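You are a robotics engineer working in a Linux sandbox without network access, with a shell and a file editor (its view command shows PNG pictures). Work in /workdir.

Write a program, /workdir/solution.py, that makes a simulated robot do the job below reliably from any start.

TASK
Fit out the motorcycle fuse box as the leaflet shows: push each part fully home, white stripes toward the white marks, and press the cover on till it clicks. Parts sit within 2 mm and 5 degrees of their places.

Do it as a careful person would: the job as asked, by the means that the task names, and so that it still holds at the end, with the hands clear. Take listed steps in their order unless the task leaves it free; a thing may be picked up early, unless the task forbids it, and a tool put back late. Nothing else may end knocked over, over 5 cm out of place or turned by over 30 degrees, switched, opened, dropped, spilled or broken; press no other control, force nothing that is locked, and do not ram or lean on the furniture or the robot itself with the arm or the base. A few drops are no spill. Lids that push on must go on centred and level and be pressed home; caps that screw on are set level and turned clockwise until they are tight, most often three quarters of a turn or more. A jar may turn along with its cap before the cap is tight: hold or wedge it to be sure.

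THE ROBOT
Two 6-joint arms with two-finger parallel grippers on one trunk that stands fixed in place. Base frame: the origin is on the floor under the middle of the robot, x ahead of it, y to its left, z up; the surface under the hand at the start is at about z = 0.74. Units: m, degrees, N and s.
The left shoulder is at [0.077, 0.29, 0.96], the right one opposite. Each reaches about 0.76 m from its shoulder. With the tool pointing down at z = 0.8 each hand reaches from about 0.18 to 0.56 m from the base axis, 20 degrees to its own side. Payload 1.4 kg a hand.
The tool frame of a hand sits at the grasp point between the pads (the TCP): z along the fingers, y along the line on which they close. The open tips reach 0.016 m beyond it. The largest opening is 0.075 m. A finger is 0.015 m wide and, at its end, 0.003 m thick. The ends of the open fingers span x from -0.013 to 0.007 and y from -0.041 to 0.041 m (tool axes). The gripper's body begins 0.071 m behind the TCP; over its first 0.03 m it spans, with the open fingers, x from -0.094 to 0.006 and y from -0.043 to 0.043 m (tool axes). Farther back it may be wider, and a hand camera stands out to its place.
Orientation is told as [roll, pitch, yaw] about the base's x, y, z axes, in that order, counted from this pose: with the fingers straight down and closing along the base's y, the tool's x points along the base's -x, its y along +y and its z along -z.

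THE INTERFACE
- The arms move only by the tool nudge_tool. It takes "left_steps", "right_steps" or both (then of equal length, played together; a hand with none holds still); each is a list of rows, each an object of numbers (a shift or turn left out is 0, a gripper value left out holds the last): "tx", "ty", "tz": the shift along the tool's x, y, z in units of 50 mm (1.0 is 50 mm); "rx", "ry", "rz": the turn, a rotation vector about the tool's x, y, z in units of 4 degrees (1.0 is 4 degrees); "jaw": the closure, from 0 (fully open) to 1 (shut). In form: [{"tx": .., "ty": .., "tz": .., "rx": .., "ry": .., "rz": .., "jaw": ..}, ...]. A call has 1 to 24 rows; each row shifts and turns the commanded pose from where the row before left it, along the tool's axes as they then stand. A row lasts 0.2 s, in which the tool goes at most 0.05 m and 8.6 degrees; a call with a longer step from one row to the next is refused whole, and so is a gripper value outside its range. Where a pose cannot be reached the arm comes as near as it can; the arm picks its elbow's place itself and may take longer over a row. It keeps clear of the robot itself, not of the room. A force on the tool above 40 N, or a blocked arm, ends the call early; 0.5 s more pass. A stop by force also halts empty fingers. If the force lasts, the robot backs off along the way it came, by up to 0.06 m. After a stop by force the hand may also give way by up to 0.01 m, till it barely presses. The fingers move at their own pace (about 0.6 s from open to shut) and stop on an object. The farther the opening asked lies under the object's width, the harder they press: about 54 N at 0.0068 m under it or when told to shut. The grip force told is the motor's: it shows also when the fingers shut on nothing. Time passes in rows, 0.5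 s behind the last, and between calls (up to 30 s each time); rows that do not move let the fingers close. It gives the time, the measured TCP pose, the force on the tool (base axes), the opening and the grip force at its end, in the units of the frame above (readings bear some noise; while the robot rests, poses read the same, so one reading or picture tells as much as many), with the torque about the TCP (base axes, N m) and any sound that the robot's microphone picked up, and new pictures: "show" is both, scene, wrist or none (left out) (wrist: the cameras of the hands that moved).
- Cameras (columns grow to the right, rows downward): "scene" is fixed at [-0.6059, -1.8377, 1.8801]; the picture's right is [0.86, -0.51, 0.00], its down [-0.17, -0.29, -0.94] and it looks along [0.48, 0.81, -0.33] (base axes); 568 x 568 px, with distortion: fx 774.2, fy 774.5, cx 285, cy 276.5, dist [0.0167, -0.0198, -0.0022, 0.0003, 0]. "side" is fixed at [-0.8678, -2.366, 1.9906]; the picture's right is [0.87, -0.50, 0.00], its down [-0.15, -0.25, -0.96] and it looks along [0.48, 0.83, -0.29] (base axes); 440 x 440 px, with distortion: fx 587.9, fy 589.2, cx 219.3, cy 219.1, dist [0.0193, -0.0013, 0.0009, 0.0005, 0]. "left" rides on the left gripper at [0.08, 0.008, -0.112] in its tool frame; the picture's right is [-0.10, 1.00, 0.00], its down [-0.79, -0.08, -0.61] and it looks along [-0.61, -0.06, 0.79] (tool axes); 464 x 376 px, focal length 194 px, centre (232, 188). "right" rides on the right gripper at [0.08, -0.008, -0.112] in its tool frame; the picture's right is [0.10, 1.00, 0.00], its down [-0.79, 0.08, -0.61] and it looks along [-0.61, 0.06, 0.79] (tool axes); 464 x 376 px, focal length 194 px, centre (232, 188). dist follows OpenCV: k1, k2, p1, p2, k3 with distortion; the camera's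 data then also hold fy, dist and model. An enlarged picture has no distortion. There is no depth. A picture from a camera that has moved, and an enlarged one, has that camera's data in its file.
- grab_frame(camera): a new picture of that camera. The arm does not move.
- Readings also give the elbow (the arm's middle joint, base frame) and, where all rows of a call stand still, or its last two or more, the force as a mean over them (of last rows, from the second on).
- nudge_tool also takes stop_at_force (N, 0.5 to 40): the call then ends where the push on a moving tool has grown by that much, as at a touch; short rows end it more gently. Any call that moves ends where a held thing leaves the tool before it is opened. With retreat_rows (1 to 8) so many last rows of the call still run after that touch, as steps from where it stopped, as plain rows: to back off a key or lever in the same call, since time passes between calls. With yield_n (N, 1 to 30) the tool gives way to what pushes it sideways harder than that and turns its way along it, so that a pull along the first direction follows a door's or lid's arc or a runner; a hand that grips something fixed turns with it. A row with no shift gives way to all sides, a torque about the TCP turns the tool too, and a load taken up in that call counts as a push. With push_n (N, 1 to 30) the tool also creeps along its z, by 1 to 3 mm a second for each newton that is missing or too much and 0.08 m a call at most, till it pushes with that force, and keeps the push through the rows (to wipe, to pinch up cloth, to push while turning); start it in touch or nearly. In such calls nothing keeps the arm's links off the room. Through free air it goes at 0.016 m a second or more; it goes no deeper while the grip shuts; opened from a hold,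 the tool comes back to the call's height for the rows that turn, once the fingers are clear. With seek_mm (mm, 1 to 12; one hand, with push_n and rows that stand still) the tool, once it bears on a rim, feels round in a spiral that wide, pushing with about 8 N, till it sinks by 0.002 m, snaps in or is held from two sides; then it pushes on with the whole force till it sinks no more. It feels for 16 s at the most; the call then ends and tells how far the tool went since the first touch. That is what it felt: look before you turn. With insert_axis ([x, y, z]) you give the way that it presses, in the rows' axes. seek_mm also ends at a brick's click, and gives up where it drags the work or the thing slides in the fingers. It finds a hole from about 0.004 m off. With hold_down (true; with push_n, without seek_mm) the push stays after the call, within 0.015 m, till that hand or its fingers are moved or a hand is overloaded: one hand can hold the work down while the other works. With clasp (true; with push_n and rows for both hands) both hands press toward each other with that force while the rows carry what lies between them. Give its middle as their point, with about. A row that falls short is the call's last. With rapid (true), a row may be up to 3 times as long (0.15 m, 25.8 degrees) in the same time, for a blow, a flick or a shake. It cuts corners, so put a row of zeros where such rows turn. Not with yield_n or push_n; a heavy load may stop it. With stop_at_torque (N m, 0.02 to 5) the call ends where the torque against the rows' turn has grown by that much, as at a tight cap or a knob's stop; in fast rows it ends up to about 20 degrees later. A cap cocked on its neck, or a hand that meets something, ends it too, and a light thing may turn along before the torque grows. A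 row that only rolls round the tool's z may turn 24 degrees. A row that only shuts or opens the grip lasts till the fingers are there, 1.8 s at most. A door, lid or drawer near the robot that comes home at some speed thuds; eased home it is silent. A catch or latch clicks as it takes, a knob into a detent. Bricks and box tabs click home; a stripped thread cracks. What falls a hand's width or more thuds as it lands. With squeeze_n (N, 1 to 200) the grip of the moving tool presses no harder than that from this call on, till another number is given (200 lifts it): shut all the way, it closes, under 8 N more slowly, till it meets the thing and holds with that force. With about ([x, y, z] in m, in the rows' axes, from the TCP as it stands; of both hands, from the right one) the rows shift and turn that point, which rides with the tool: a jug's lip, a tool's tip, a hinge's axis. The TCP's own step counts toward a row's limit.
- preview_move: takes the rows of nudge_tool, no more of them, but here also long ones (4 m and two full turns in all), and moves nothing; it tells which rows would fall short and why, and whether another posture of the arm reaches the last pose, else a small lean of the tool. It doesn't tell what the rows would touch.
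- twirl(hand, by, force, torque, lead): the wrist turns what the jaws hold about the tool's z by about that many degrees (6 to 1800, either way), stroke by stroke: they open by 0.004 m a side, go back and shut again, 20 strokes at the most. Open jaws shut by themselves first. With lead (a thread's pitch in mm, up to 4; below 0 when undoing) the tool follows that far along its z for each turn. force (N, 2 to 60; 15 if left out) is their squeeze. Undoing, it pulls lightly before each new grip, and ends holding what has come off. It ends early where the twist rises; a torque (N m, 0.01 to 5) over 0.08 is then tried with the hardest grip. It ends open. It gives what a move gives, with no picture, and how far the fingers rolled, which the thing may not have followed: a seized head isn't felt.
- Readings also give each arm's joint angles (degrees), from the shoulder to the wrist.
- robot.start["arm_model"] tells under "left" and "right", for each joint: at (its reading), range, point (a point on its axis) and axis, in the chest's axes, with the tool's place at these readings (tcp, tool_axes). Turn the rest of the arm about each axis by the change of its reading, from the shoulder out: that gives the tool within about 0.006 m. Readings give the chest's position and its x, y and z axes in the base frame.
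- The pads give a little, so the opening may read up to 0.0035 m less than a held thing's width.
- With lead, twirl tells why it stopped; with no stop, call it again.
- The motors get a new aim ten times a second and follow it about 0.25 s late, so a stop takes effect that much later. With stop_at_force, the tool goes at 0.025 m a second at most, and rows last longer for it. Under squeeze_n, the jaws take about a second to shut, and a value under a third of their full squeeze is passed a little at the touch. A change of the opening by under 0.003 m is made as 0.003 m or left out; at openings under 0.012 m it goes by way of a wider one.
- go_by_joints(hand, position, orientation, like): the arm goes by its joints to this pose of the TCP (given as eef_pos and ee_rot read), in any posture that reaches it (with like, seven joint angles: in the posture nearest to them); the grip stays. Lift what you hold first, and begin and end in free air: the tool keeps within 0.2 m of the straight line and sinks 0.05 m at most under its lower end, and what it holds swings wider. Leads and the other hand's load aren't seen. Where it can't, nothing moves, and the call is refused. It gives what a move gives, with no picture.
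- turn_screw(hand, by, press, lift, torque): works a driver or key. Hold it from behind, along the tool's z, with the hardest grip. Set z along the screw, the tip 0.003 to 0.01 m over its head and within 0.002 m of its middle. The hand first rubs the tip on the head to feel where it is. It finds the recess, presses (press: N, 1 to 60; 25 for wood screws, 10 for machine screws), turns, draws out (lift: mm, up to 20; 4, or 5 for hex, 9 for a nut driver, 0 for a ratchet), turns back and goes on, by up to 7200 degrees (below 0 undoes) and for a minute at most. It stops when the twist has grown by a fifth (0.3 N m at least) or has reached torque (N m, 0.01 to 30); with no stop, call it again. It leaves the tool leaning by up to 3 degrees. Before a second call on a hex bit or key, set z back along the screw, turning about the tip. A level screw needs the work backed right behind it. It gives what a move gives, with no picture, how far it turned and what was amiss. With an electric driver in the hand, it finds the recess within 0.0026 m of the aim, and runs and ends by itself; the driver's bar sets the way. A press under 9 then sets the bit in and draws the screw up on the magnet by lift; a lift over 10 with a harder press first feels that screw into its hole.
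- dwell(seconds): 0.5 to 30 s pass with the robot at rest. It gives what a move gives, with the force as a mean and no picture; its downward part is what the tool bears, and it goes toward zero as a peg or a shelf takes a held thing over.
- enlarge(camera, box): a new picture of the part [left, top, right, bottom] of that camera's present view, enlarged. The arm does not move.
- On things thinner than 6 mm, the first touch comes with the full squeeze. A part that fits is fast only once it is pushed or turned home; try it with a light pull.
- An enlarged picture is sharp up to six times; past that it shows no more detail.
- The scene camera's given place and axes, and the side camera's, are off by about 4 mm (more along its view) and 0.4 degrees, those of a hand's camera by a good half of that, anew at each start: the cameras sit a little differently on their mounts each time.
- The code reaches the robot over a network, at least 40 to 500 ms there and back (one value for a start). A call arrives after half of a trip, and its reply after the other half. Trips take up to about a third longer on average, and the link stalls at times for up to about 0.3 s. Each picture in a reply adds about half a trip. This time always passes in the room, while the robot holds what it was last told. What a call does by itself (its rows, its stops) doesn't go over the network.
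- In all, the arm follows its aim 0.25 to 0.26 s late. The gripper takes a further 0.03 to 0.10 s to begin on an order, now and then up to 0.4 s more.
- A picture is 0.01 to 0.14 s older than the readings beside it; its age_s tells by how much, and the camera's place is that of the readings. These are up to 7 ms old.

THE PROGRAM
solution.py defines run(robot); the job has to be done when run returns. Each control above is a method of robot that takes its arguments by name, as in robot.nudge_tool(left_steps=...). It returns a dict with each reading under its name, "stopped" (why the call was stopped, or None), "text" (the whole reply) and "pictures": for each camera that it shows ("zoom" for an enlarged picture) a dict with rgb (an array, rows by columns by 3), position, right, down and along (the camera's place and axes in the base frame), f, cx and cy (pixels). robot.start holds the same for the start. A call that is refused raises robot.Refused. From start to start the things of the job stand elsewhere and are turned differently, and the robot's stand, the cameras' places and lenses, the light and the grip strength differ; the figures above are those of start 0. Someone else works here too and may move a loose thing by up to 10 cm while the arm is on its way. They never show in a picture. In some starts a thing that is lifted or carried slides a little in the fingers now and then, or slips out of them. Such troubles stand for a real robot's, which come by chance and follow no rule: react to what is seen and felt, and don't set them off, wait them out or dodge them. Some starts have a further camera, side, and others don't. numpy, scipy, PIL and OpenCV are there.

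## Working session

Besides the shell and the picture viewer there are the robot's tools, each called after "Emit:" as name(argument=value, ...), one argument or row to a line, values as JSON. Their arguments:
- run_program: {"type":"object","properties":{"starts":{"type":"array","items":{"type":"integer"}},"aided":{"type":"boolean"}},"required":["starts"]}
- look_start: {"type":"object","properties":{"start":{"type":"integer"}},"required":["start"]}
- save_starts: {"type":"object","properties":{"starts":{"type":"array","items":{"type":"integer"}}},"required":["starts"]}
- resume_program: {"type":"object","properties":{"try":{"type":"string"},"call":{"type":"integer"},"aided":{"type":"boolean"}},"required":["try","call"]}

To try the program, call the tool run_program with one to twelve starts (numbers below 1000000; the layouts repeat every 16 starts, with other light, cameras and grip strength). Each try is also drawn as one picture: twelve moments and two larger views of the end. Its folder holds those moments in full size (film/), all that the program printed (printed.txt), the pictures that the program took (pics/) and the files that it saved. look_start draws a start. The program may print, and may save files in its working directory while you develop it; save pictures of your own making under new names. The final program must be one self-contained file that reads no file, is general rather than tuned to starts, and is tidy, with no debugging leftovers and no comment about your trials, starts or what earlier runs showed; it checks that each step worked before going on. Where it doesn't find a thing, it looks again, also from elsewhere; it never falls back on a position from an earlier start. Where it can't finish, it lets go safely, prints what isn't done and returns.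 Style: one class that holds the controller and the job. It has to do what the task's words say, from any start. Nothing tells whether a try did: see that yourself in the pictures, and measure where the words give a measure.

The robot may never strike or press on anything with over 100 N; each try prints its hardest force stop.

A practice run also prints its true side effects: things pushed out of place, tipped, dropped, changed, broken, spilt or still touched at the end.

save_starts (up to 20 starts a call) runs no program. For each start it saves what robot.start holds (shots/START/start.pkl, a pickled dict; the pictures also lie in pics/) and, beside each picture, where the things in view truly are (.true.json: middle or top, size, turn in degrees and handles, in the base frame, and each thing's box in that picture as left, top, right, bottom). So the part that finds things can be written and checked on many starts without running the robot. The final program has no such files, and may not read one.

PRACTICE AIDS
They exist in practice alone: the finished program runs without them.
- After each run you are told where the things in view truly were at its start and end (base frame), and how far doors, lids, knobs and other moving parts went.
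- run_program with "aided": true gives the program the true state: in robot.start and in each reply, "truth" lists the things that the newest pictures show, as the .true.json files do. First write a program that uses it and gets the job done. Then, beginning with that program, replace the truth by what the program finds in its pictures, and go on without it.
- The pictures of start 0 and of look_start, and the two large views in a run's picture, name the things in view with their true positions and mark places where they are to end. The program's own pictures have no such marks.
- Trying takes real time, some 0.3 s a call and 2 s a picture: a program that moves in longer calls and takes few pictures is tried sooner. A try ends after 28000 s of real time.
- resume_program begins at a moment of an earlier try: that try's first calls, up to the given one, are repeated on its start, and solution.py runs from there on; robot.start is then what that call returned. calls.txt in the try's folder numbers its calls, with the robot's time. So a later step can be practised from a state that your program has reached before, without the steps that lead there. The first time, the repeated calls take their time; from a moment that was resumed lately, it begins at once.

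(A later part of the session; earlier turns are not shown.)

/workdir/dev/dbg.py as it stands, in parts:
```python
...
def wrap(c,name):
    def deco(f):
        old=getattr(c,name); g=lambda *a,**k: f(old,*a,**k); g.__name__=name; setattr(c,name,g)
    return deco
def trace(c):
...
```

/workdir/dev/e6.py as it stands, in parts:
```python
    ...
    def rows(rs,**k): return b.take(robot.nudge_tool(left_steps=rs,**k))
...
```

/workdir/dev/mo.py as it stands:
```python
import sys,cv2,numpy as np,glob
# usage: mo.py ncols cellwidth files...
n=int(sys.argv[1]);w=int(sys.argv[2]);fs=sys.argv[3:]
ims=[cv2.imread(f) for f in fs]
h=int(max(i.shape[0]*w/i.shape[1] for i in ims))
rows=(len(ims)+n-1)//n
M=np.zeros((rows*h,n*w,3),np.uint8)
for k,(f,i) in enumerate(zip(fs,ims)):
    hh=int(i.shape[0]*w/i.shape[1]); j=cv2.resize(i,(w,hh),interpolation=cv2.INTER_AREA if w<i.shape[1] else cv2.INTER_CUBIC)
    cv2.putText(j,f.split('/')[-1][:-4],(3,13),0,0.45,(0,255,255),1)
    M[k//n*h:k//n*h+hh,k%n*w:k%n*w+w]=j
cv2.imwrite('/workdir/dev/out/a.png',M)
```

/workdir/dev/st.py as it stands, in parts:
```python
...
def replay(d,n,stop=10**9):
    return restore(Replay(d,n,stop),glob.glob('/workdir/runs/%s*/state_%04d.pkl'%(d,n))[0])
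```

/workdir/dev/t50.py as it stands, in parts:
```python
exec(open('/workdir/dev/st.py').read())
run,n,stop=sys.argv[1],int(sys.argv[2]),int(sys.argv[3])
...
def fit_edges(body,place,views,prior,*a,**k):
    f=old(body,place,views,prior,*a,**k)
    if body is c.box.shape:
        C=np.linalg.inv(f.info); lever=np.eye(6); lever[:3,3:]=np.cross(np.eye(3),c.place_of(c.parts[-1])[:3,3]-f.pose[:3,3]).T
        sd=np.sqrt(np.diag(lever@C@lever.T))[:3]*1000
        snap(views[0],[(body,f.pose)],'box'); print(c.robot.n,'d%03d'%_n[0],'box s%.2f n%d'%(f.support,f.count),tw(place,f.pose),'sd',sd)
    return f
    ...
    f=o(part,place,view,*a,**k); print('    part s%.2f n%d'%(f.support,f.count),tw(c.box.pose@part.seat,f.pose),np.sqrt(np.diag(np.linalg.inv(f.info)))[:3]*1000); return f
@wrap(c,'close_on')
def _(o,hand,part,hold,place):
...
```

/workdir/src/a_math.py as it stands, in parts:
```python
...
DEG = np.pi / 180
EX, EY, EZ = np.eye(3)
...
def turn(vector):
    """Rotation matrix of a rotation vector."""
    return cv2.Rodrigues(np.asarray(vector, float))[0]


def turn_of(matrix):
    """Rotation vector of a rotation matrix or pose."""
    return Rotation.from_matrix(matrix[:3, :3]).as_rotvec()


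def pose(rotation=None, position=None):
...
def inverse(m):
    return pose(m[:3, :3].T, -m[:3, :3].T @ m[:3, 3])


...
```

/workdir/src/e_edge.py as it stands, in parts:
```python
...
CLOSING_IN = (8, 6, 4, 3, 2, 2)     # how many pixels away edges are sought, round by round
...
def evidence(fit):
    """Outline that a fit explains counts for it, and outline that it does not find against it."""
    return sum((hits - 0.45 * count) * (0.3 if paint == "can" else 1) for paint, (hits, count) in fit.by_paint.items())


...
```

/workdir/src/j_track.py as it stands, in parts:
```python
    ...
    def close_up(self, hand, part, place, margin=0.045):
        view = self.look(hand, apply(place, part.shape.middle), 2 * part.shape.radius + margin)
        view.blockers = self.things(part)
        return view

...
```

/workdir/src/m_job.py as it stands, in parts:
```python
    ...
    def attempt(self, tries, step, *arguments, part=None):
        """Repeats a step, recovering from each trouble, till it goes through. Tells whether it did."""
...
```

View /workdir/dev/out/a.png

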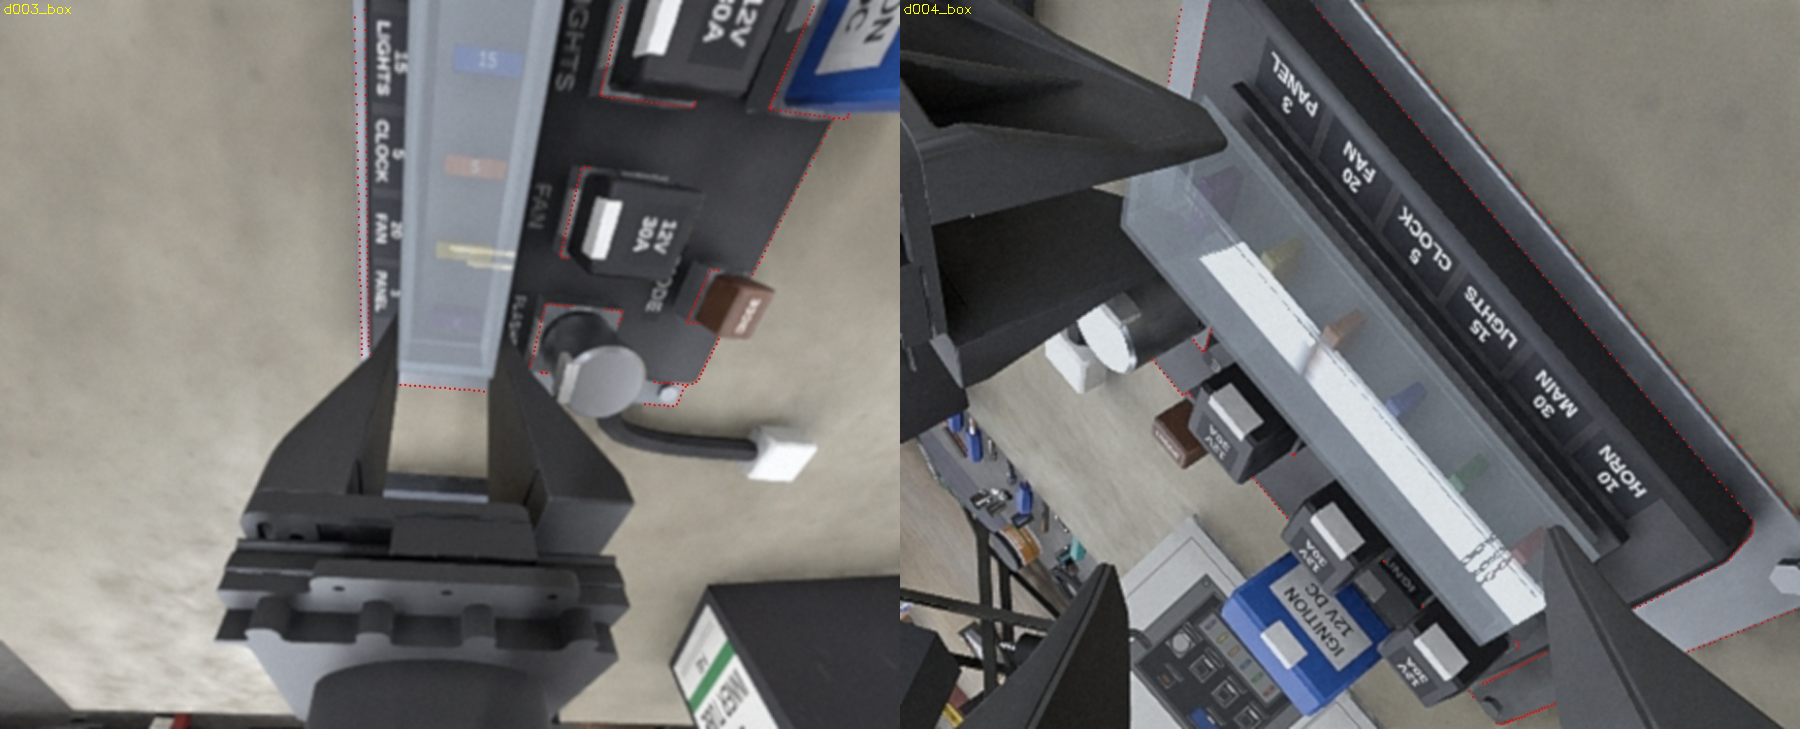

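```bash
cd /workdir/runs/034_start116 && python3 ../../dev/mo.py 3 600 d134*.jpg d140*.jpg d141*.jpg d144*.jpg d147*.jpg d158*.jpg; cd ..; grep -h -B14 "TROUBLE" 034_start114/trace.txt 034_start118/trace.txt | cut -c1-170; grep -h "call .*\(force\|blocked\)" 034*/trace.txt | cut -c1-200
```

```text
  over [0.1 0.8 12.7 0.1 0.1 0.2]
  d195 place_o s0.84 n173 [0.6 -0.1 1.4 -0.1 -0.2 0.2]
  over [-1.1 0.6 9.2 -0.1 0 0.3]
  bear 14 [-5 -1 11] [-1.5 0.4 7.5 -0.2 0.2]
  bear 18 [-3 0 21] [-3.2 0 4 -0.2 0.4]
  bear 22 [-3 -1 23] [-3.9 -0.1 3 -0.2 0.4]
  bear 26 [-3 -1 25] [-4.4 0.1 2.7 -0.3 0.6]
  bear 30 [-2 -1 28] [-8.1 -1 -2.9 -0.5 1.2]
  bear 34 [-2 0 35] [-9.3 -1.5 -6 -0.6 1.6]
  bear 38 [-6 -2 38] [-10 -1.8 -7.3 -0.7 1.9]
  call 826 row 2 (right hand): the force on the tool passed its limit at 42 N (the readings are from after the stop); the commanded pose is now the measured one  [-2 0 16
  bear 3 [-3 -1 0] [0.3 0.1 9.5 -0.3 -0.8]
  d196 place_o s0.84 n177 [0.4 1 0.7 0.3 0.8 -0.1]
  over [0.6 1.1 10.3 -0.1 0 0.5]
!! TROUBLE @829 flasher it does not go down fit/carry_on/insert
--
## call 546 flasher t=773 cpu=68
> pick_up @551 flasher left c[0.9 -0.3 0] z[0.2 0.6 -0.8] a221 p[ -4 -10  33] 0.9 [703 60 753]
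  d128 track s0.93 n196 [1.5 0.1 2 -0.2 0.2 0]
  d129 track s0.78 n176 [0.2 0.1 0.4 -0.1 0 0]
  settle [-0.9 -0.9 5.2] [-0.8 -0.1 -0.2]
  settle [-1.7 0.4 -1.9] [0.3 -0.6 0.9]
  d130 shut at [-0.8 -0.7 -0.4 0 0.1 -0.1] [-4 2 1] 28.3
  d131 check_g s0.75 n159 [1.1 -3.4 1.6 11.3 -1.7 0.5]
> lay_down @563 left [339 189 755]
> pick_up @571 flasher left c[0.9 -0.3 0] z[0.3 0.9 0] a549 p[ 0 -1 15] 1.7 [339 189 755]
  d132 track s0.81 n204 [5.7 -3.5 -2.7 22 21.4 -0.7]
  d133 track s0.89 n221 [-2.1 2.1 0.9 0.3 0.6 -0.1]
  settle [9.1 -8.4 4.7]R [6.3 -6.6 3.1]R
  settle [6.3 -6.6 13.1]R
!! TROUBLE @577 flasher the fingers came down on something fit/fetch/pick_up/come_down_on
  call 1269 row 3 (right hand): the force on the tool passed its limit at 43 N (the readings are from after the stop); the commanded pose is now the measured one  [2 0 15] 0.0
  call 1288 row 3 (right hand): the force on the tool passed its limit at 42 N (the readings are from after the stop); the commanded pose is now the measured one  [0 1 14] 0.0
  call 1310 row 3 (right hand): the force on the tool passed its limit at 46 N (the readings are from after the stop); the commanded pose is now the measured one  [1 0 13] 0.0
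  call 826 row 2 (right hand): the force on the tool passed its limit at 42 N (the readings are from after the stop); the commanded pose is now the measured one  [-2 0 16] 28.1
  call 745 row 5 (right hand): the force on the tool passed its limit at 40 N (the readings are from after the stop); the commanded pose is now the measured one ['heard: snap'] [-4 -1 38] 4.6
  call 999 row 5 (right hand): the force on the tool passed its limit at 40 N (the readings are from after the stop); the commanded pose is now the measured one ['heard: snap'] [0 -1 25] 4.6
```

View /workdir/dev/out/a.png

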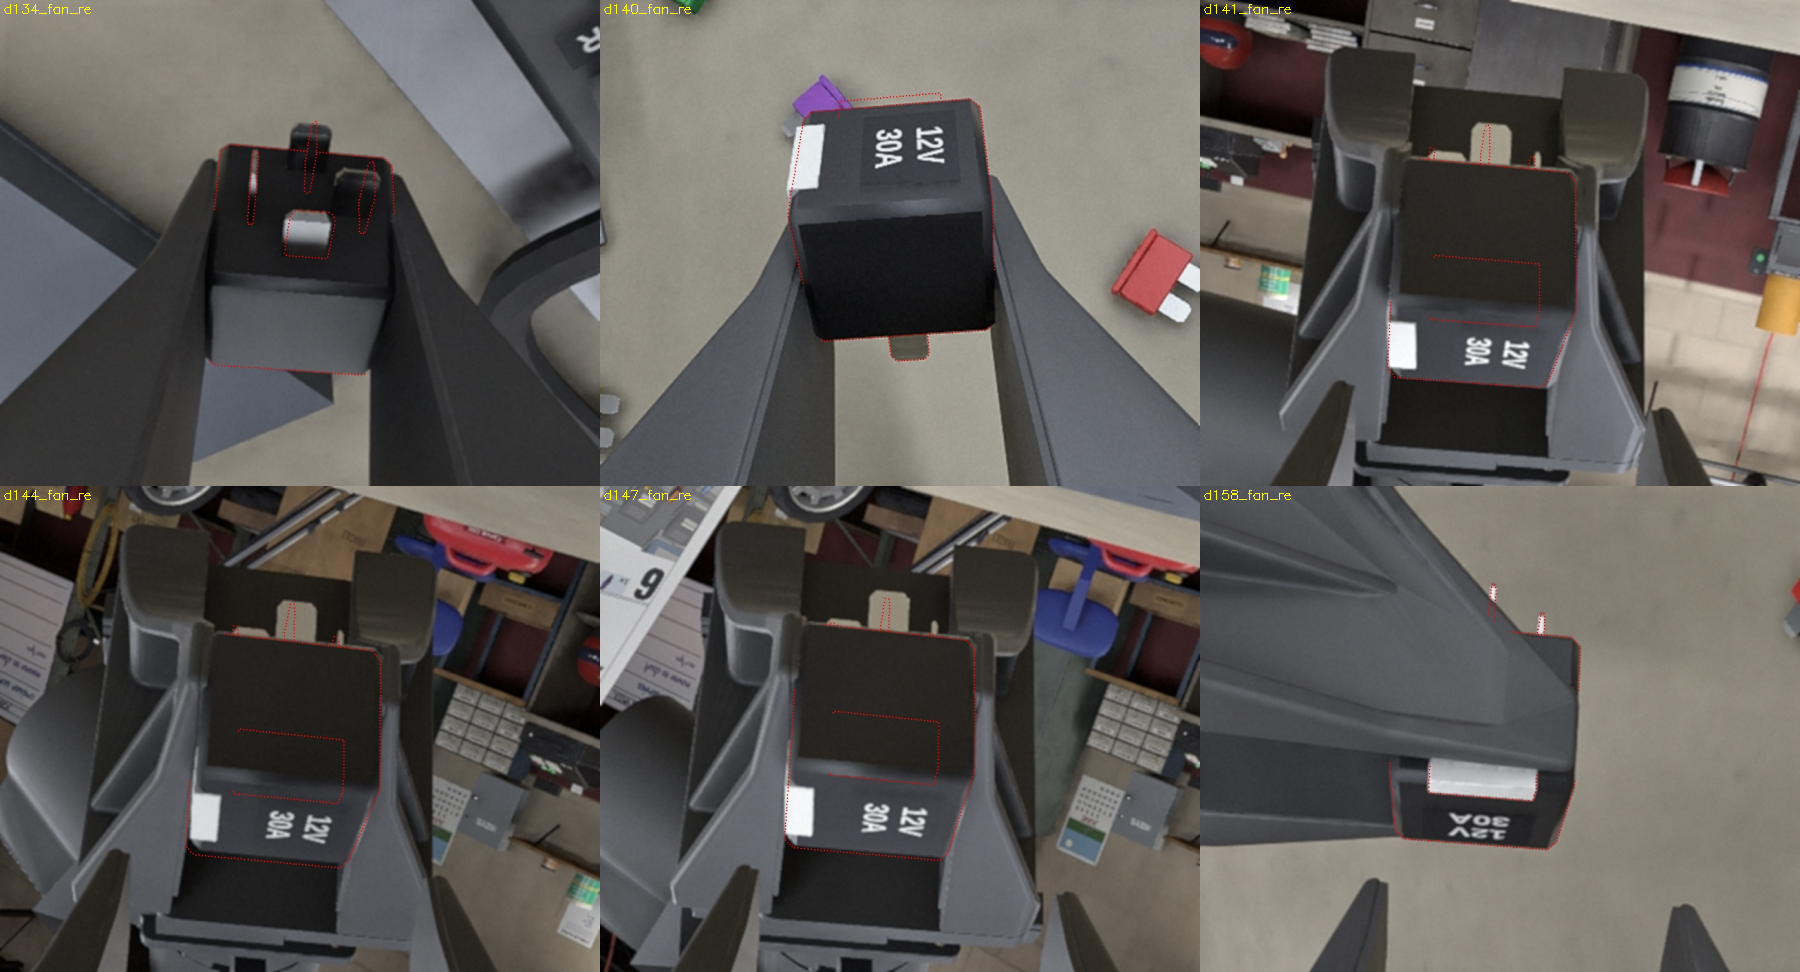

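```bash
cd /workdir && cat > dev/t51.py <<'E'
exec(open('/workdir/dev/st.py').read())
import re
out=[]
for run in sys.argv[1:]:
  for n,name in re.findall(r'## call (\d+) (.*) t=',open(glob.glob('/workdir/runs/%s*/trace.txt'%run)[0]).read())+[('0','')]:
    if not any(k in name for k in ('relay','module','flasher')): continue
    c=replay(run,int(n)); p=[p for p in c.parts if p.name==name][0]; rows=[]
    @wrap(c,'close_on')
    def _(o,hand,part,hold,place):
        try: o(hand,part,hold,place)
        finally: c.close_up(hand,part,place)
    @wrap(c,'refit')
    def _(o,part,place,view,prior,*a,**k):
        f=o(part,place,view,prior,*a,**k); who=sys._getframe(2).f_code.co_name
        if part.kind in ('relay','module') and who!='review':
            alt=[fit_edges(part.shape,f.pose@pose(turn(r*DEG*EZ)),[view],prior,reaches=CLOSING_IN[1:],spacing=4) for r in ((90,180,270) if part.kind=='relay' else (180,))]
            b=max(alt,key=evidence); rows.append('%s%.2f:%d'%(who[0],f.support,evidence(b)-evidence(f))+('(%.2f)'%b.support)*bool(evidence(b)>evidence(f)))
        if part.kind=='flasher' and who!='review':
            rows.append('%s%.2f:%d'%(who[0],f.support,turn_of(inverse(place)@f.pose)[2]/DEG))
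        return f
    first=[s for s in re.findall(r'## call (\d+) (.*) t=',open(glob.glob('/workdir/runs/%s*/trace.txt'%run)[0]).read()) if s[1]==name]
    step=c.bring_out if len(first)>1 and first[0][0]==n else c.fit
    try: c.attempt(10,step,p,part=p)
    except Stop as e: rows.append('stop%s'%e)
    print(run[-3:],n,name,' '.join(rows),flush=True)
E
(OMP_NUM_THREADS=1 python3 dev/t51.py 034_start116 034_start112 > dev/out/r1.txt 2>&1 & OMP_NUM_THREADS=1 python3 dev/t51.py 034_start114 034_start118 > dev/out/r2.txt 2>&1; wait); cat dev/out/r1.txt dev/out/r2.txt | cut -c1-420
```

```text
116 256 ignition module t0.85:-26 t0.78:-17
116 287 flasher t0.80:0 t0.78:0
116 347 ignition module t0.95:-29 t0.88:-23 c0.84:-18 c0.84:-19 t0.92:-46 t0.84:-41 c0.85:-46 p0.60:-19 p0.98:-13 p0.62:-17 p0.96:-5 p0.61:-13 p0.93:-10 p0.61:-21 p0.93:-11 p0.61:-15 p0.92:-13 p0.62:-16 p0.94:-10 p0.63:-12 p0.88:3(0.92) p0.85:-20 p0.84:-4
116 500 start relay t0.92:-52 t0.85:-43 c0.75:-39 c0.88:-43 t0.92:-41 t0.91:-36 c0.89:-59 p0.83:-34 p0.91:-22 p0.81:-34 p0.94:-20 p0.79:-22 p0.94:-14 p0.80:-22 p0.87:-5
116 566 lights relay t0.93:-34 t0.93:-26 c0.84:-23 c0.79:-17 t0.83:-22 t0.81:-23 c0.75:-47 p0.87:-37 p0.92:-18 p0.77:-23 p0.73:-11 p0.78:-24 p0.72:-12 p0.76:-19 p0.69:-12 p0.75:-12 p0.67:-1 p0.85:-20 p0.58:1(0.55)
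fan relay: the part is not where it was
fan relay: the part is not where it was
fan relay: the part is not where it was
fan relay: the part is not where it was
116 644 fan relay t0.68:60(0.90) t0.68:60(0.90) c0.48:48(0.72) c0.48:48(0.72) t0.74:30(0.93) t0.74:26(0.91) c0.68:21(0.85) c0.74:24(0.93) t0.37:37(0.57) c0.70:26(0.90) c0.75:24(0.94) t0.39:30(0.56) c0.75:25(0.94) c0.75:24(0.94) t0.42:26(0.57) c0.74:26(0.95) c0.74:20(0.91) t0.35:44(0.56) c0.74:21(0.92) t0.97:-35 t0.95:-28 c0.83:-13 c0.90:-18 t0.80:-20 t0.79:-24 c0.90:-61 p0.76:-41 p0.88:-23 p0.79:-45 p0.90:-23 p0.76:-
116 807 flasher t0.82:0 t0.87:0 c0.95:0 c0.97:0 t0.88:0 t0.86:0 c0.87:0 p0.86:0 p0.83:0 p0.83:0 p0.87:0 p0.82:0 p0.86:0 p0.82:0 p0.85:0 p0.82:0 p0.87:0 p0.76:0 p0.79:0
112 152 ignition module t0.88:-39 t0.89:-47 c0.86:-44 t0.88:-41 t0.87:-33 c0.87:-43 c0.88:-44 t0.96:-44 t0.95:-45 c0.92:-40 p0.91:-39 p0.96:-15 p0.90:-28 p0.87:-4 p0.89:-24 p0.98:-10 p0.97:-24 p0.95:-17
112 301 start relay t0.92:-36 t0.93:-34 c0.92:-30 c0.84:-26 t0.70:-11 t0.75:-16 c0.84:-50 p0.86:-40 p0.91:-20 p0.82:-37 p0.90:-11 p0.81:-30 p0.96:-8 p0.80:-25 p0.93:-21
112 358 lights relay t0.95:-26 t0.94:-26 c0.86:-15 c0.89:-20 t0.75:-22 t0.77:-29 c0.90:-39 p0.78:-26 p0.84:-24 p0.73:-26 p0.78:-21 p0.72:-29 p0.80:-22 p0.73:-33 p0.78:-21 p0.72:-30 p0.77:-20 p0.73:-30 p0.76:-19 p0.77:-24 p0.78:-19 p0.70:-24 p0.75:-21 p0.73:-31 p0.81:-22 p0.74:-33 p0.81:-21 p0.72:-28 p0.81:-23 p0.71:-21 p0.79:-19 p0.71:-27 p0.71:-23
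112 482 fan relay t0.94:-29 t0.91:-19 c0.99:-3 t0.94:-29 t0.93:-23 c0.85:-17 c0.87:-20 t0.72:-26 t0.76:-29 c0.90:-40 p0.82:-35 p0.88:-27 p0.76:-28 p0.80:-17 p0.77:-32 p0.80:-20 p0.77:-26 p0.83:-22 p0.75:-26 p0.80:-22 p0.78:-30 p0.85:-21 p0.75:-21 p0.85:-19 p0.72:-8 p0.90:-16
112 595 flasher t0.74:0 t0.72:0 c0.73:0 c0.85:0 t0.88:0 t0.81:0 c0.82:0 p0.81:0 p0.90:0 p0.84:0 p0.85:0 p0.84:0 p0.82:0 p0.83:0 p0.88:0 p0.83:0 p0.88:0 p0.83:0 p0.88:0 p0.89:0 p0.87:0
114 298 ignition module t0.88:-20 t0.79:-20
114 328 ignition module t0.88:-36 t0.86:-39 c0.88:-42 c0.84:-40 t0.95:-66 t0.92:-61 c0.92:-56 p0.90:-31 p0.82:-32 p0.82:-31 p0.86:-34 p0.82:-27 p0.83:-18 p0.77:-2
114 463 start relay t0.93:-60 t0.88:-48 c0.88:-42 c0.90:-46 t0.91:-38 t0.93:-43 c0.92:-68 p0.83:-18 p0.91:-20 p0.78:-27 p0.86:-12 p0.80:-32 p0.90:-11 p0.77:-27 p0.91:-13 p0.75:-17 p0.84:-2 p0.78:-27 p0.85:-9 p0.80:-22 p0.87:-3 p0.83:-4 p0.93:-16
114 544 lights relay t0.93:-30 t0.91:-23 c0.91:-21 c0.90:-19 t0.78:-24 t0.75:-17 c0.80:-52 p0.82:-31 p0.68:-4 p0.86:-31 p0.87:-2 p0.86:-26 p0.89:-3 p0.87:-25 p0.82:-1 p0.86:-17 p0.81:0(0.82) p0.84:-28 p0.81:-3 p0.86:-29 p0.76:-2 p0.79:-26 p0.82:-4 p0.86:-26 p0.85:-1 p0.86:-29 p0.86:-2 p0.86:-17 p0.73:0(0.73) p0.83:-30 p0.83:-3 p0.84:-27 p0.87:-6 p0.86:-19 p0.81:0(0.82) p0.88:-24 p0.77:-7
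114 664 fan relay t0.95:-50 t0.94:-51 c0.90:-42 t0.95:-33 t0.92:-25 c0.85:-23 c0.90:-25 t0.66:-18 t0.71:-21 c0.87:-54 p0.85:-41 p0.85:-21 p0.82:-36 p0.83:-20 p0.85:-36 p0.89:-25 p0.86:-39 p0.88:-25 p0.84:-29 p0.83:-21 p0.95:-27 p0.81:-15
flasher: it does not go down
114 758 flasher t0.65:0 t0.71:0 c0.70:0 c0.74:0 t0.83:0 t0.83:0 c0.89:0 p0.85:0 p0.85:0 p0.85:0 p0.82:0 p0.85:0 p0.84:0 p0.84:0 p0.84:0 c0.85:0 p0.86:0 p0.81:0 p0.83:0 p0.84:0 p0.85:0 p0.85:0 p0.82:0 p0.84:0 p0.83:0 p0.83:0 p0.80:0 p0.83:0
118 186 fan relay t0.94:-38 t0.86:-43
118 219 ignition module t0.93:-83 t0.90:-66 c0.90:-65 c0.85:-56 t0.85:-43 t0.83:-54 c0.77:-42 p0.77:-39 p0.90:-25 p0.78:-36 p0.93:-11 p0.72:-15 p0.88:0 p0.94:-21 p0.93:-15
118 339 start relay t0.93:-35 t0.88:-22 c0.91:-19 c0.89:-15 t0.59:-12 t0.64:-8 c0.80:-44 p0.81:-36 p0.88:-24 p0.80:-42 p0.88:-18 p0.76:-36 p0.87:-17 p0.78:-28 p0.86:-13 p0.68:-23 p0.91:-24
118 403 lights relay t0.92:-48 t0.89:-49 c0.84:-38 c0.76:-37 t0.79:-44 t0.84:-40 c0.75:-46 p0.79:-32 p0.73:-27 p0.76:-27 p0.71:-22 p0.77:-23 p0.68:-24 p0.79:-24 p0.67:-17 p0.89:-29 p0.64:-23
118 463 fan relay t0.96:-40 t0.93:-33 c0.89:-28 c0.89:-27 t0.72:-13 t0.74:-17 c0.91:-47 p0.81:-31 p0.85:-28 p0.82:-34 p0.82:-24 p0.81:-32 p0.80:-27 p0.82:-35 p0.80:-25 p0.80:-32 p0.80:-24 p0.83:-35 p0.81:-23 p0.85:-28 p0.84:-23 p0.76:-29 p0.79:-22
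flasher: the fingers came down on something
118 546 flasher t0.93:0 t0.78:0 c0.75:-11 t0.81:-30 t0.89:0 e0.76:57 e0.85:52 e0.85:-1 e0.85:-43 t0.79:-1 t0.83:0 c0.74:-1 c0.74:0 t0.86:-1 t0.85:0 c0.95:0 p0.77:0 p0.85:0 p0.78:0 p0.90:0 p0.78:0 p0.91:0 p0.79:0 p0.91:0 p0.79:0 p0.90:0 p0.79:0 p0.90:0 p0.78:0 p0.92:0 p0.79:0 p0.92:0 p0.79:0 p0.92:0 p0.90:0 p0.81:0
```

```bash
cd /workdir && awk '/## call .* flasher/{f=1} /## call .* red/{f=0} f' runs/034_start114/trace.txt | cut -c1-150 | grep -v "settle" | head -70; cat src/f_grasp.py
```

```text
## call 758 flasher t=1024 cpu=141
> pick_up @760 flasher left c[-0.9 0.3 0] z[0.3 0.9 0.2] a233 p[ -4 -11   1] 2.1 [344 154 753]
  d180 track s0.65 n248 [2.4 -1.7 -1.7 0.6 -4.6 -0.5]
  d181 track s0.71 n264 [-0.1 0.4 -0.3 -0.1 -0.4 0.4]
  d182 shut at [0.7 1 0.7 0.1 0.2 0] [0 0 1] 29.0
  d183 check_g s0.70 n196 [0.5 0.7 0.1 0.2 0.4 -0.4]
> hand_over @771 left c[-0.9 0.3 0] z[0.3 0.9 0.2] a269 p[-3 -9  1] -> c[0.2 1 0] z[0.5 -0.1 -0.9] a148 p[-6  1 38] 1.8
  d184 check_g s0.74 n194 [0.7 -0.1 -0.6 0.3 0 -0.1]
  d185 track s0.83 n169 [-3.8 1.5 -0.8 0.8 0.2 1.8]
  d186 track s0.83 n165 [-0.7 1 -0.1 0.1 0 0.3]
  d187 shut at [0.1 0.2 0 0.2 0.4 -0.2] [-1 0 1] 28.1
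  d188 check_g s0.89 n224 [-0.7 -0.8 0.9 0.5 0 0.3]
> insert @788 right c[0.2 1 0] z[0.5 -0.1 -0.9] a161 p[-5  2 37] 0.8 [18 62 -40 43 -13 26]
  d189 place_o s0.85 n181 [-2.1 2.9 -0.7 0.1 0.2 0.3]
  over [-2.6 2.5 31.1 0.1 0.6 0.7]
  d190 place_o s0.85 n177 [0.7 -0.4 2 0.2 0 -0.1]
  over [3.1 -1 16.3 0 -0.4 -0.1]
  d191 place_o s0.85 n178 [0.1 0.8 1.6 -0.1 -0.2 0.3]
  over [1.4 0.8 14.4 0.1 -0.8 0.3]
  d192 place_o s0.82 n178 [0.8 0.3 1.9 0.3 -0.1 -0.2]
  over [1.2 0.6 14.8 0.2 -0.8 0.1]
  d193 place_o s0.85 n176 [0.7 0.5 1.6 0.2 -0.1 -0.1]
  over [2.9 0.3 16.4 0.4 -1.1 -0.1]
  d194 place_o s0.84 n175 [0 1 0.7 0 0.1 0.2]
  over [0.1 0.8 12.7 0.1 0.1 0.2]
  d195 place_o s0.84 n173 [0.6 -0.1 1.4 -0.1 -0.2 0.2]
  over [-1.1 0.6 9.2 -0.1 0 0.3]
  bear 14 [-5 -1 11] [-1.5 0.4 7.5 -0.2 0.2]
  bear 18 [-3 0 21] [-3.2 0 4 -0.2 0.4]
  bear 22 [-3 -1 23] [-3.9 -0.1 3 -0.2 0.4]
  bear 26 [-3 -1 25] [-4.4 0.1 2.7 -0.3 0.6]
  bear 30 [-2 -1 28] [-8.1 -1 -2.9 -0.5 1.2]
  bear 34 [-2 0 35] [-9.3 -1.5 -6 -0.6 1.6]
  bear 38 [-6 -2 38] [-10 -1.8 -7.3 -0.7 1.9]
  call 826 row 2 (right hand): the force on the tool passed its limit at 42 N (the readings are from after the stop); the commanded pose is now the me
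  bear 3 [-3 -1 0] [0.3 0.1 9.5 -0.3 -0.8]
  d196 place_o s0.84 n177 [0.4 1 0.7 0.3 0.8 -0.1]
  over [0.6 1.1 10.3 -0.1 0 0.5]
!! TROUBLE @829 flasher it does not go down fit/carry_on/insert
  d197 check_g s0.85 n219 [1.6 -1.2 2.3 0.2 -0.1 0]
> insert @833 right c[0.2 1 0] z[0.5 -0.1 -0.9] a213 p[-5  1 34] 1.6 [18 62 -38 41 -14 26]
  d198 place_o s0.86 n179 [-0.9 0.9 -2.1 -0.1 0.1 0.1]
  d199 place_o s0.81 n161 [0.2 -1 0 0 -0.1 -0.6]
  over [-2.8 1.3 28.7 0 0.3 -0.1]
  d200 place_o s0.83 n175 [1.8 0.7 1.1 0.1 -0.1 0.2]
  d201 place_o s0.84 n158 [0.1 -1 -0.1 0.2 0 -1]
  over [1.6 0.4 14.3 0.1 -0.4 0]
  d202 place_o s0.85 n173 [1.5 0 -0.5 -0.1 -0.1 0.4]
  d203 place_o s0.85 n158 [0.4 -0.9 -0.5 0 0.1 -0.8]
  over [1.4 -0.2 16.5 -0.1 -0.1 -0.1]
  d204 place_o s0.82 n178 [1.5 -0.2 -0.6 0.1 0 0.3]
  d205 place_o s0.84 n158 [0.3 -0.8 -0.2 0 0 -0.8]
  over [0.2 -0.1 11.5 -0.1 -0.1 0]
  d206 place_o s0.83 n169 [2.6 0.2 2.2 0.1 -0.5 0.3]
  d207 place_o s0.83 n148 [0.4 -0.9 -0.6 -0.2 0.2 -0.6]
  over [0.4 -0.2 8.2 0 -0.6 0.1]
  bear 14 [-5 -2 9] [-1 0 4.1 0.1 -0.2]
  bear 18 [-3 -1 20] [-2.2 -0.3 -0.7 -0.1 0.3]
  bear 22 [-2 0 23] [-3.9 -0.8 -3.4 -0.2 0.4]
  bear 26 [-4 -1 26] [-4.8 -1.1 -4.8 -0.3 0.7]
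  call 865  ['heard: snap'] [-2 -1 27] 28.1
  bear 30 [-2 -1 27] [-7.2 -1.8 -10 -0.5 1.3]
  bear 8.620000000000001 [-1 -1 7] [-2.6 -0.4 -3.6 -0.3 0.5]
  bear 3 [-1 -1 2] [-1.8 -0.4 -1.5 -0.3 0.5]
  d208 place_o s0.80 n158 [2.1 0 -1.3 -0.2 0.4 0.9]
  d209 place_o s0.83 n136 [0.2 -1.2 -0.3 -0.1 0.2 -0.6]
  over [0.5 -0.1 0.1 -0.2 0.5 0.6]
> seat flasher HOME ['heard: snap']


# ---------------------------------------------------------------- ways to hold a part

PAD = np.array([(7, 15), (-4, 15), (-16.5, 0), (-25, -13), (7, -13)]) * MM      # a finger's inner face: tool x, z
PAD_SIDES = ConvexHull(PAD).equations
TIPS = np.array([(7, 15.8), (-3.9, 15.8), (-16.6, 0), (-27, -13), (7.5, -13)]) * MM
HAND_MARGINS = np.array([0, 0, 1, 1, 2.5, 2.5, 4, 5, 5, 5]) * MM                # for each solid of a gripper
RISE, NEAR = 0.04, 0.016                                                        # heights of the looks on an approach
HANDING, UNPLANNED = 0.8, 12.0                                                  # costs of steps in a plan
LEAST_SUPPORT = {"can": 0.52, "slate": 0.8}                                      # of a fit, for a thing to count as found
SQUEEZE = {"cover": 18}                                                         # N; other parts take the full squeeze
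PUSHES = (14, 18, 22, 26, 30, 34, 38, 48)                                       # N, step by step
TURNS = Rotation.random(1500, 0).as_matrix()


def new_part(name, kind, paint, x=0, y=0):
    body = part_shape(kind, paint)
    points = np.vstack([p.points for p in body.solids if p.paint not in ("metal", "white")])
    return Record(name=name, kind=kind, paint=paint, shape=body, body=points, pose=None, last_seen=None,
                  home=False, presses=0, moves=0, handings=0, misses=0, seat_holds={},
                  middle=(points.min(axis=0) + points.max(axis=0)) / 2, length=-body.corners[:, 2].min(),
                  seat=pose(None, np.array([x, y, SOCKET_TOP]) * MM))


def hold_at(part, place, width):
    """A hold with the tool at this pose in the part's frame: how much of the pads bears on the part, and where."""
    points = part.body
    plane = place[:3, [0, 2]]
    face = cv2.convexHull(((points - place[:3, 3]) @ plane / MM).astype(np.float32))
    area, patch = cv2.intersectConvexConvex(face, (PAD / MM).astype(np.float32))
    spot = place[:3, 3] + plane @ patch[:, 0].mean(axis=0) * MM - part.middle if area > 0 else np.zeros(3)
    return Record(pose=place, width=width, area=area, spot=spot, askew=False, seating={}, onward={})


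def holds(part, closings, floor, toward, tilts):
    """Holds that close along these axes, tilted from pointing toward, with the fingers above a (normal, height)."""
    points, middle, found = part.body, part.middle, {}
    for closing in closings:
        span = (part.shape.corners if abs(closing[2]) > 0.3 else points) @ closing
        centre = middle + closing * ((span.max() + span.min()) / 2 - middle @ closing)
        straight = unit(toward - closing * (toward @ closing))
        rise = unit(floor[0] - closing * (floor[0] @ closing))
        aside = np.cross(closing, straight)
        for way, tilt in itertools.product((1, -1), tilts):
            rotation = frame(way * closing, turn(closing * tilt * DEG) @ straight)
            tips = TIPS @ rotation[:, [0, 2]].T
            lowest = (tips @ floor[0]).min() - abs(closing @ floor[0]) * (np.ptp(span) / 2 + 8 * MM)
            wide, deep = np.ptp(points @ aside), np.ptp(points @ straight)
            for across, depth in itertools.product((0, 0.14, -0.14, 0.28, -0.28, 0.42, -0.42), (1, 0.67, 0.45)):
                position = centre + aside * (across * wide - tips[:2].mean(axis=0) @ aside)
                position = position + straight * (min(depth * deep, depth * 0.03) - deep / 2 - (tips @ straight).max())
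                position = position + rise * max(0, floor[1] - lowest - position @ floor[0]) / (rise @ floor[0])
                key = (*closing, way, tilt, *np.round(position / (1.5 * MM)))
                if key not in found:
                    found[key] = hold_at(part, pose(rotation, position), np.ptp(span))
    return [hold for hold in found.values() if hold.area > 15]


def seats_of(part):
    """The poses in the box's frame at which a part is home."""
    return [part.seat, part.seat @ pose(turn(np.pi * EZ))][:1 + (part.kind not in KEYED)]


def drawn_back(place, distance):
    return shifted(place, -distance * place[:3, 2])


def finger_marks(opening):
    """Points along the edges of the fingers, in the tool's frame."""
    rim = np.vstack([np.linspace(a, b, 7) for a, b in zip(TIPS, np.roll(TIPS, -1, axis=0))])
    return np.array([(x, way * (opening / 2 + out), z) for x, z in rim for way in (1, -1) for out in (0, 3 * MM)])


def overhang(part, hold):
    """How far the pads fall short of a part's outermost corners, so that they may squeeze it out."""
    points, short = apply(inverse(hold.pose), part.shape.corners), 0.0
    for reach in (points[:, 1], -points[:, 1]):
        ends = points[reach > reach.max() - 0.8 * MM][:, [0, 2]]
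        marks = np.vstack(np.linspace(ends, ends.mean(axis=0), 3))
        short += max(0, (marks @ PAD_SIDES[:, :2].T + PAD_SIDES[:, 2]).max(axis=1).min())
    return short


def touches():
    """Tool poses in which the lowest edge of the shut fingertips lies at the origin."""
    tips, found = np.vstack([solid.points for solid in hand_shape(1, 0).solids[:2]]), []
    for bearing, pitch, roll in itertools.product(range(-70, 71, 7), range(0, 69, 4), (0, 90, -90)):
        rotation = turn(bearing * DEG * EZ) @ turn(-pitch * DEG * EY) @ FINGERS_DOWN @ turn(roll * DEG * EZ)
        points = tips @ rotation.T
        low = points[:, 2].min()
        middle = np.average(points, axis=0, weights=np.exp((low - points[:, 2]) / MM))
        found.append(pose(rotation, -np.r_[middle[:2], low]))
    return np.array(found)


TOUCHES = touches()


def resting_axes(part):
    """The axes of a part that can point up while it lies at rest."""
    if part.kind == "flasher":
        return [turn(a * DEG * EZ) @ EX for a in range(0, 360, 30)] + [-EZ]
    if part.kind in ("relay", "module"):
        return [EX, -EX, EY, -EY, -EZ]
    return {"fuse": [EY, -EY], "diode": [EX, -EX, EY, -EY, -EZ]}.get(part.kind, [EZ])


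def alike(part, a, b):
    """Whether a part at these two poses is turned about the same way, as far as one can tell."""
    flips = [pose(), pose(turn(np.pi * EZ))][:1 + (part.kind not in KEYED)]
    return min(apart(a @ flip, b)[1] for flip in flips) < 25 * DEG


def resting(part, up, yaw=0.0):
    """The pose of a part that lies with this axis up, with its middle over the origin of a level surface."""
    rotation = turn(yaw * EZ) @ frame(EX if abs(up[0]) < 0.7 else EY, up).T
    return pose(rotation, -(rotation @ part.shape.middle) * (1, 1, 0) - (part.shape.corners @ up).min() * EZ)


def stable_up(part, place):
    """The axis of a part that will point up once it lies flat."""
    up = place[2, :3]
    if part.kind == "flasher" and abs(up[2]) < 0.7:
        return unit(up * (1, 1, 0))
    return np.eye(3)[np.abs(up).argmax()] * np.sign(up[np.abs(up).argmax()])


def handing_cost(gap):
    """The cost of a change of hands with this gap between them."""
    return np.where(gap >= MM, HANDING + 2 * np.clip(1 - gap / (4.5 * MM), 0, 1), np.inf)
```

```bash
cd /workdir && awk '/## call .* cover/{f=1} f' runs/034_start112/trace.txt | cut -c1-130 | grep -v "settle\|place_o" | tail -88
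```

```text
## call 1211 cover t=1902 cpu=145
> pick_up @1213 cover right c[1 0 0] z[0 0 -1] a265 p[ 0 -2 16] 0.5 [289 -102 750]
  d308 track s0.97 n170 [2.3 0.7 -4.8 -0.5 0.7 0.4]
  d309 track s0.97 n167 [0.3 -0.2 -0.1 0.2 0.1 0]
  d310 shut at [1 -0.2 -0.3 0.4 0 0.4] [1 1 -1] 34.8
  d311 check_g s0.98 n93 [-0.1 -0.3 0.4 0.7 -0.2 -0.3]
> insert @1228 right c[1 0 0] z[0 0 -1] a277 p[ 1 -1 15] 0.3 [26 63 -38 65 0 -63]
  over [0.5 0.4 33.2 -0.1 -0.2 -0.2]
  over [0.6 0.5 11.8 -0.2 -0.3 -0.1]
  over [-0.4 0.3 5 0.4 0.3 0.1]
  bear 14 [2 2 17] [-1.9 0.2 -0.2 -0.7 0.8]
  bear 18 [-3 -1 14] [-1.1 0.6 0.5 -0.8 0.8]
  bear 22 [1 0 22] [-2.8 1.1 -1.5 -1.4 0.6]
  bear 3.8599999999999994 [-3 -1 1] [-1.2 2.9 1.8 -1 1.3]
  over [-0.1 3 3.5 1.8 1 0.3]
  over [-0.1 -0.4 2.7 1.2 0 0.1]
> seat cover not home []
> touch_down @1250 right cover [22 60 -37 60 1 -2]
  d317 track s0.97 n211 [0 -2.2 1 1.3 -0.5 0.1]
  d318 track s0.94 n201 [0.6 -0.4 0.5 0.1 0.5 0]
  bear 14 [-3 -1 11] None
  bear 18 [1 1 22] None
  bear 22 [-2 -1 20] None
  bear 26 [-1 0 25] None
  bear 30 [1 1 29] None
  bear 34 [0 0 30] None
  bear 38 [-1 -1 38] None
  call 1269 row 3 (right hand): the force on the tool passed its limit at 43 N (the readings are from after the stop); the command
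  bear 3 [-1 0 5] None
  over [0.5 -3 3.8 2.4 -0.3 0.3]
> seat cover not home []
> touch_down @1273 right cover [16 60 -38 64 0 -1]
  d320 track s0.98 n210 [-1.5 0.9 -1 0 -0.2 0.2]
  d321 track s0.94 n202 [0.3 -0.3 0 0.3 0.4 0]
  bear 14 [3 0 12] None
  bear 18 [1 0 18] None
  bear 22 [1 0 21] None
  bear 26 [-2 -1 24] None
  bear 30 [1 0 30] None
  bear 34 [1 0 30] None
  bear 38 [-2 0 36] None
  call 1288 row 3 (right hand): the force on the tool passed its limit at 42 N (the readings are from after the stop); the command
  bear 3 [3 1 6] None
  bear 3 [-2 0 0] None
  over [0.3 -3.1 3.2 2.8 -0.5 0.2]
> seat cover not home []
> touch_down @1293 right cover [26 60 -39 57 0 3]
  d323 track s0.93 n212 [1.2 -1.5 0.6 -0.2 -0.4 -0.4]
  d324 track s0.90 n197 [-0.9 0.7 -1 0.1 0.2 0.3]
  bear 14 [-5 -2 10] None
  bear 18 [-2 -1 23] None
  bear 22 [-3 -1 22] None
  bear 26 [-1 -1 27] None
  bear 30 [0 0 28] None
  bear 34 [1 0 30] None
  bear 38 [-2 -1 39] None
  call 1310 row 3 (right hand): the force on the tool passed its limit at 46 N (the readings are from after the stop); the command
  bear 3 [3 1 5] None
  over [0.9 -3 2.7 2.6 0 -0.1]
> seat cover not home []
> pick_up @1314 cover right c[1 0 0] z[0 -0.1 -1] a249 p[ 0  0 16] 0.3 [514 -114 777]
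  d326 track s0.97 n168 [-1.1 1 0.4 -0.6 0 0]
  d327 track s0.93 n167 [-0.5 0.5 -0.8 0.2 0.1 0]
  d328 shut at [-0.9 -0.5 0.1 0 -0.1 0] [0 -1 1] 34.7
  d329 check_g s0.96 n103 [0 0 0.6 -0.1 0.1 0.2]
> insert @1325 right c[1 0 0] z[0 -0.1 -1] a266 p[ 0 -1 15] 0.2 [25 61 -34 62 4 -64]
  over [1.8 0.6 33.8 0.8 -0.2 -0.1]
  over [0.8 -0.5 9.7 0.1 -0.1 -0.3]
  over [0.5 -0.6 2.5 -0.2 0 -0.3]
  bear 14 [-2 -1 16] [-0.5 -0.1 -0.1 0.7 0.2]
  bear 18 [-1 -1 18] [-0.9 -0.4 -0.6 0.8 0.3]
  call 1345  ['heard: snap'] [1 1 22] 34.7
  bear 22 [1 1 22] [-2.8 -1.4 -4.6 1.1 0.4]
  bear 4.350000000000001 [4 2 6] [-0.2 -0.6 -0.2 0.1 0.2]
  over [0.2 -0.1 1.1 -0.1 0.2 -0.3]
> seat cover HOME ['heard: snap']
## end t=2145 cpu=164
```

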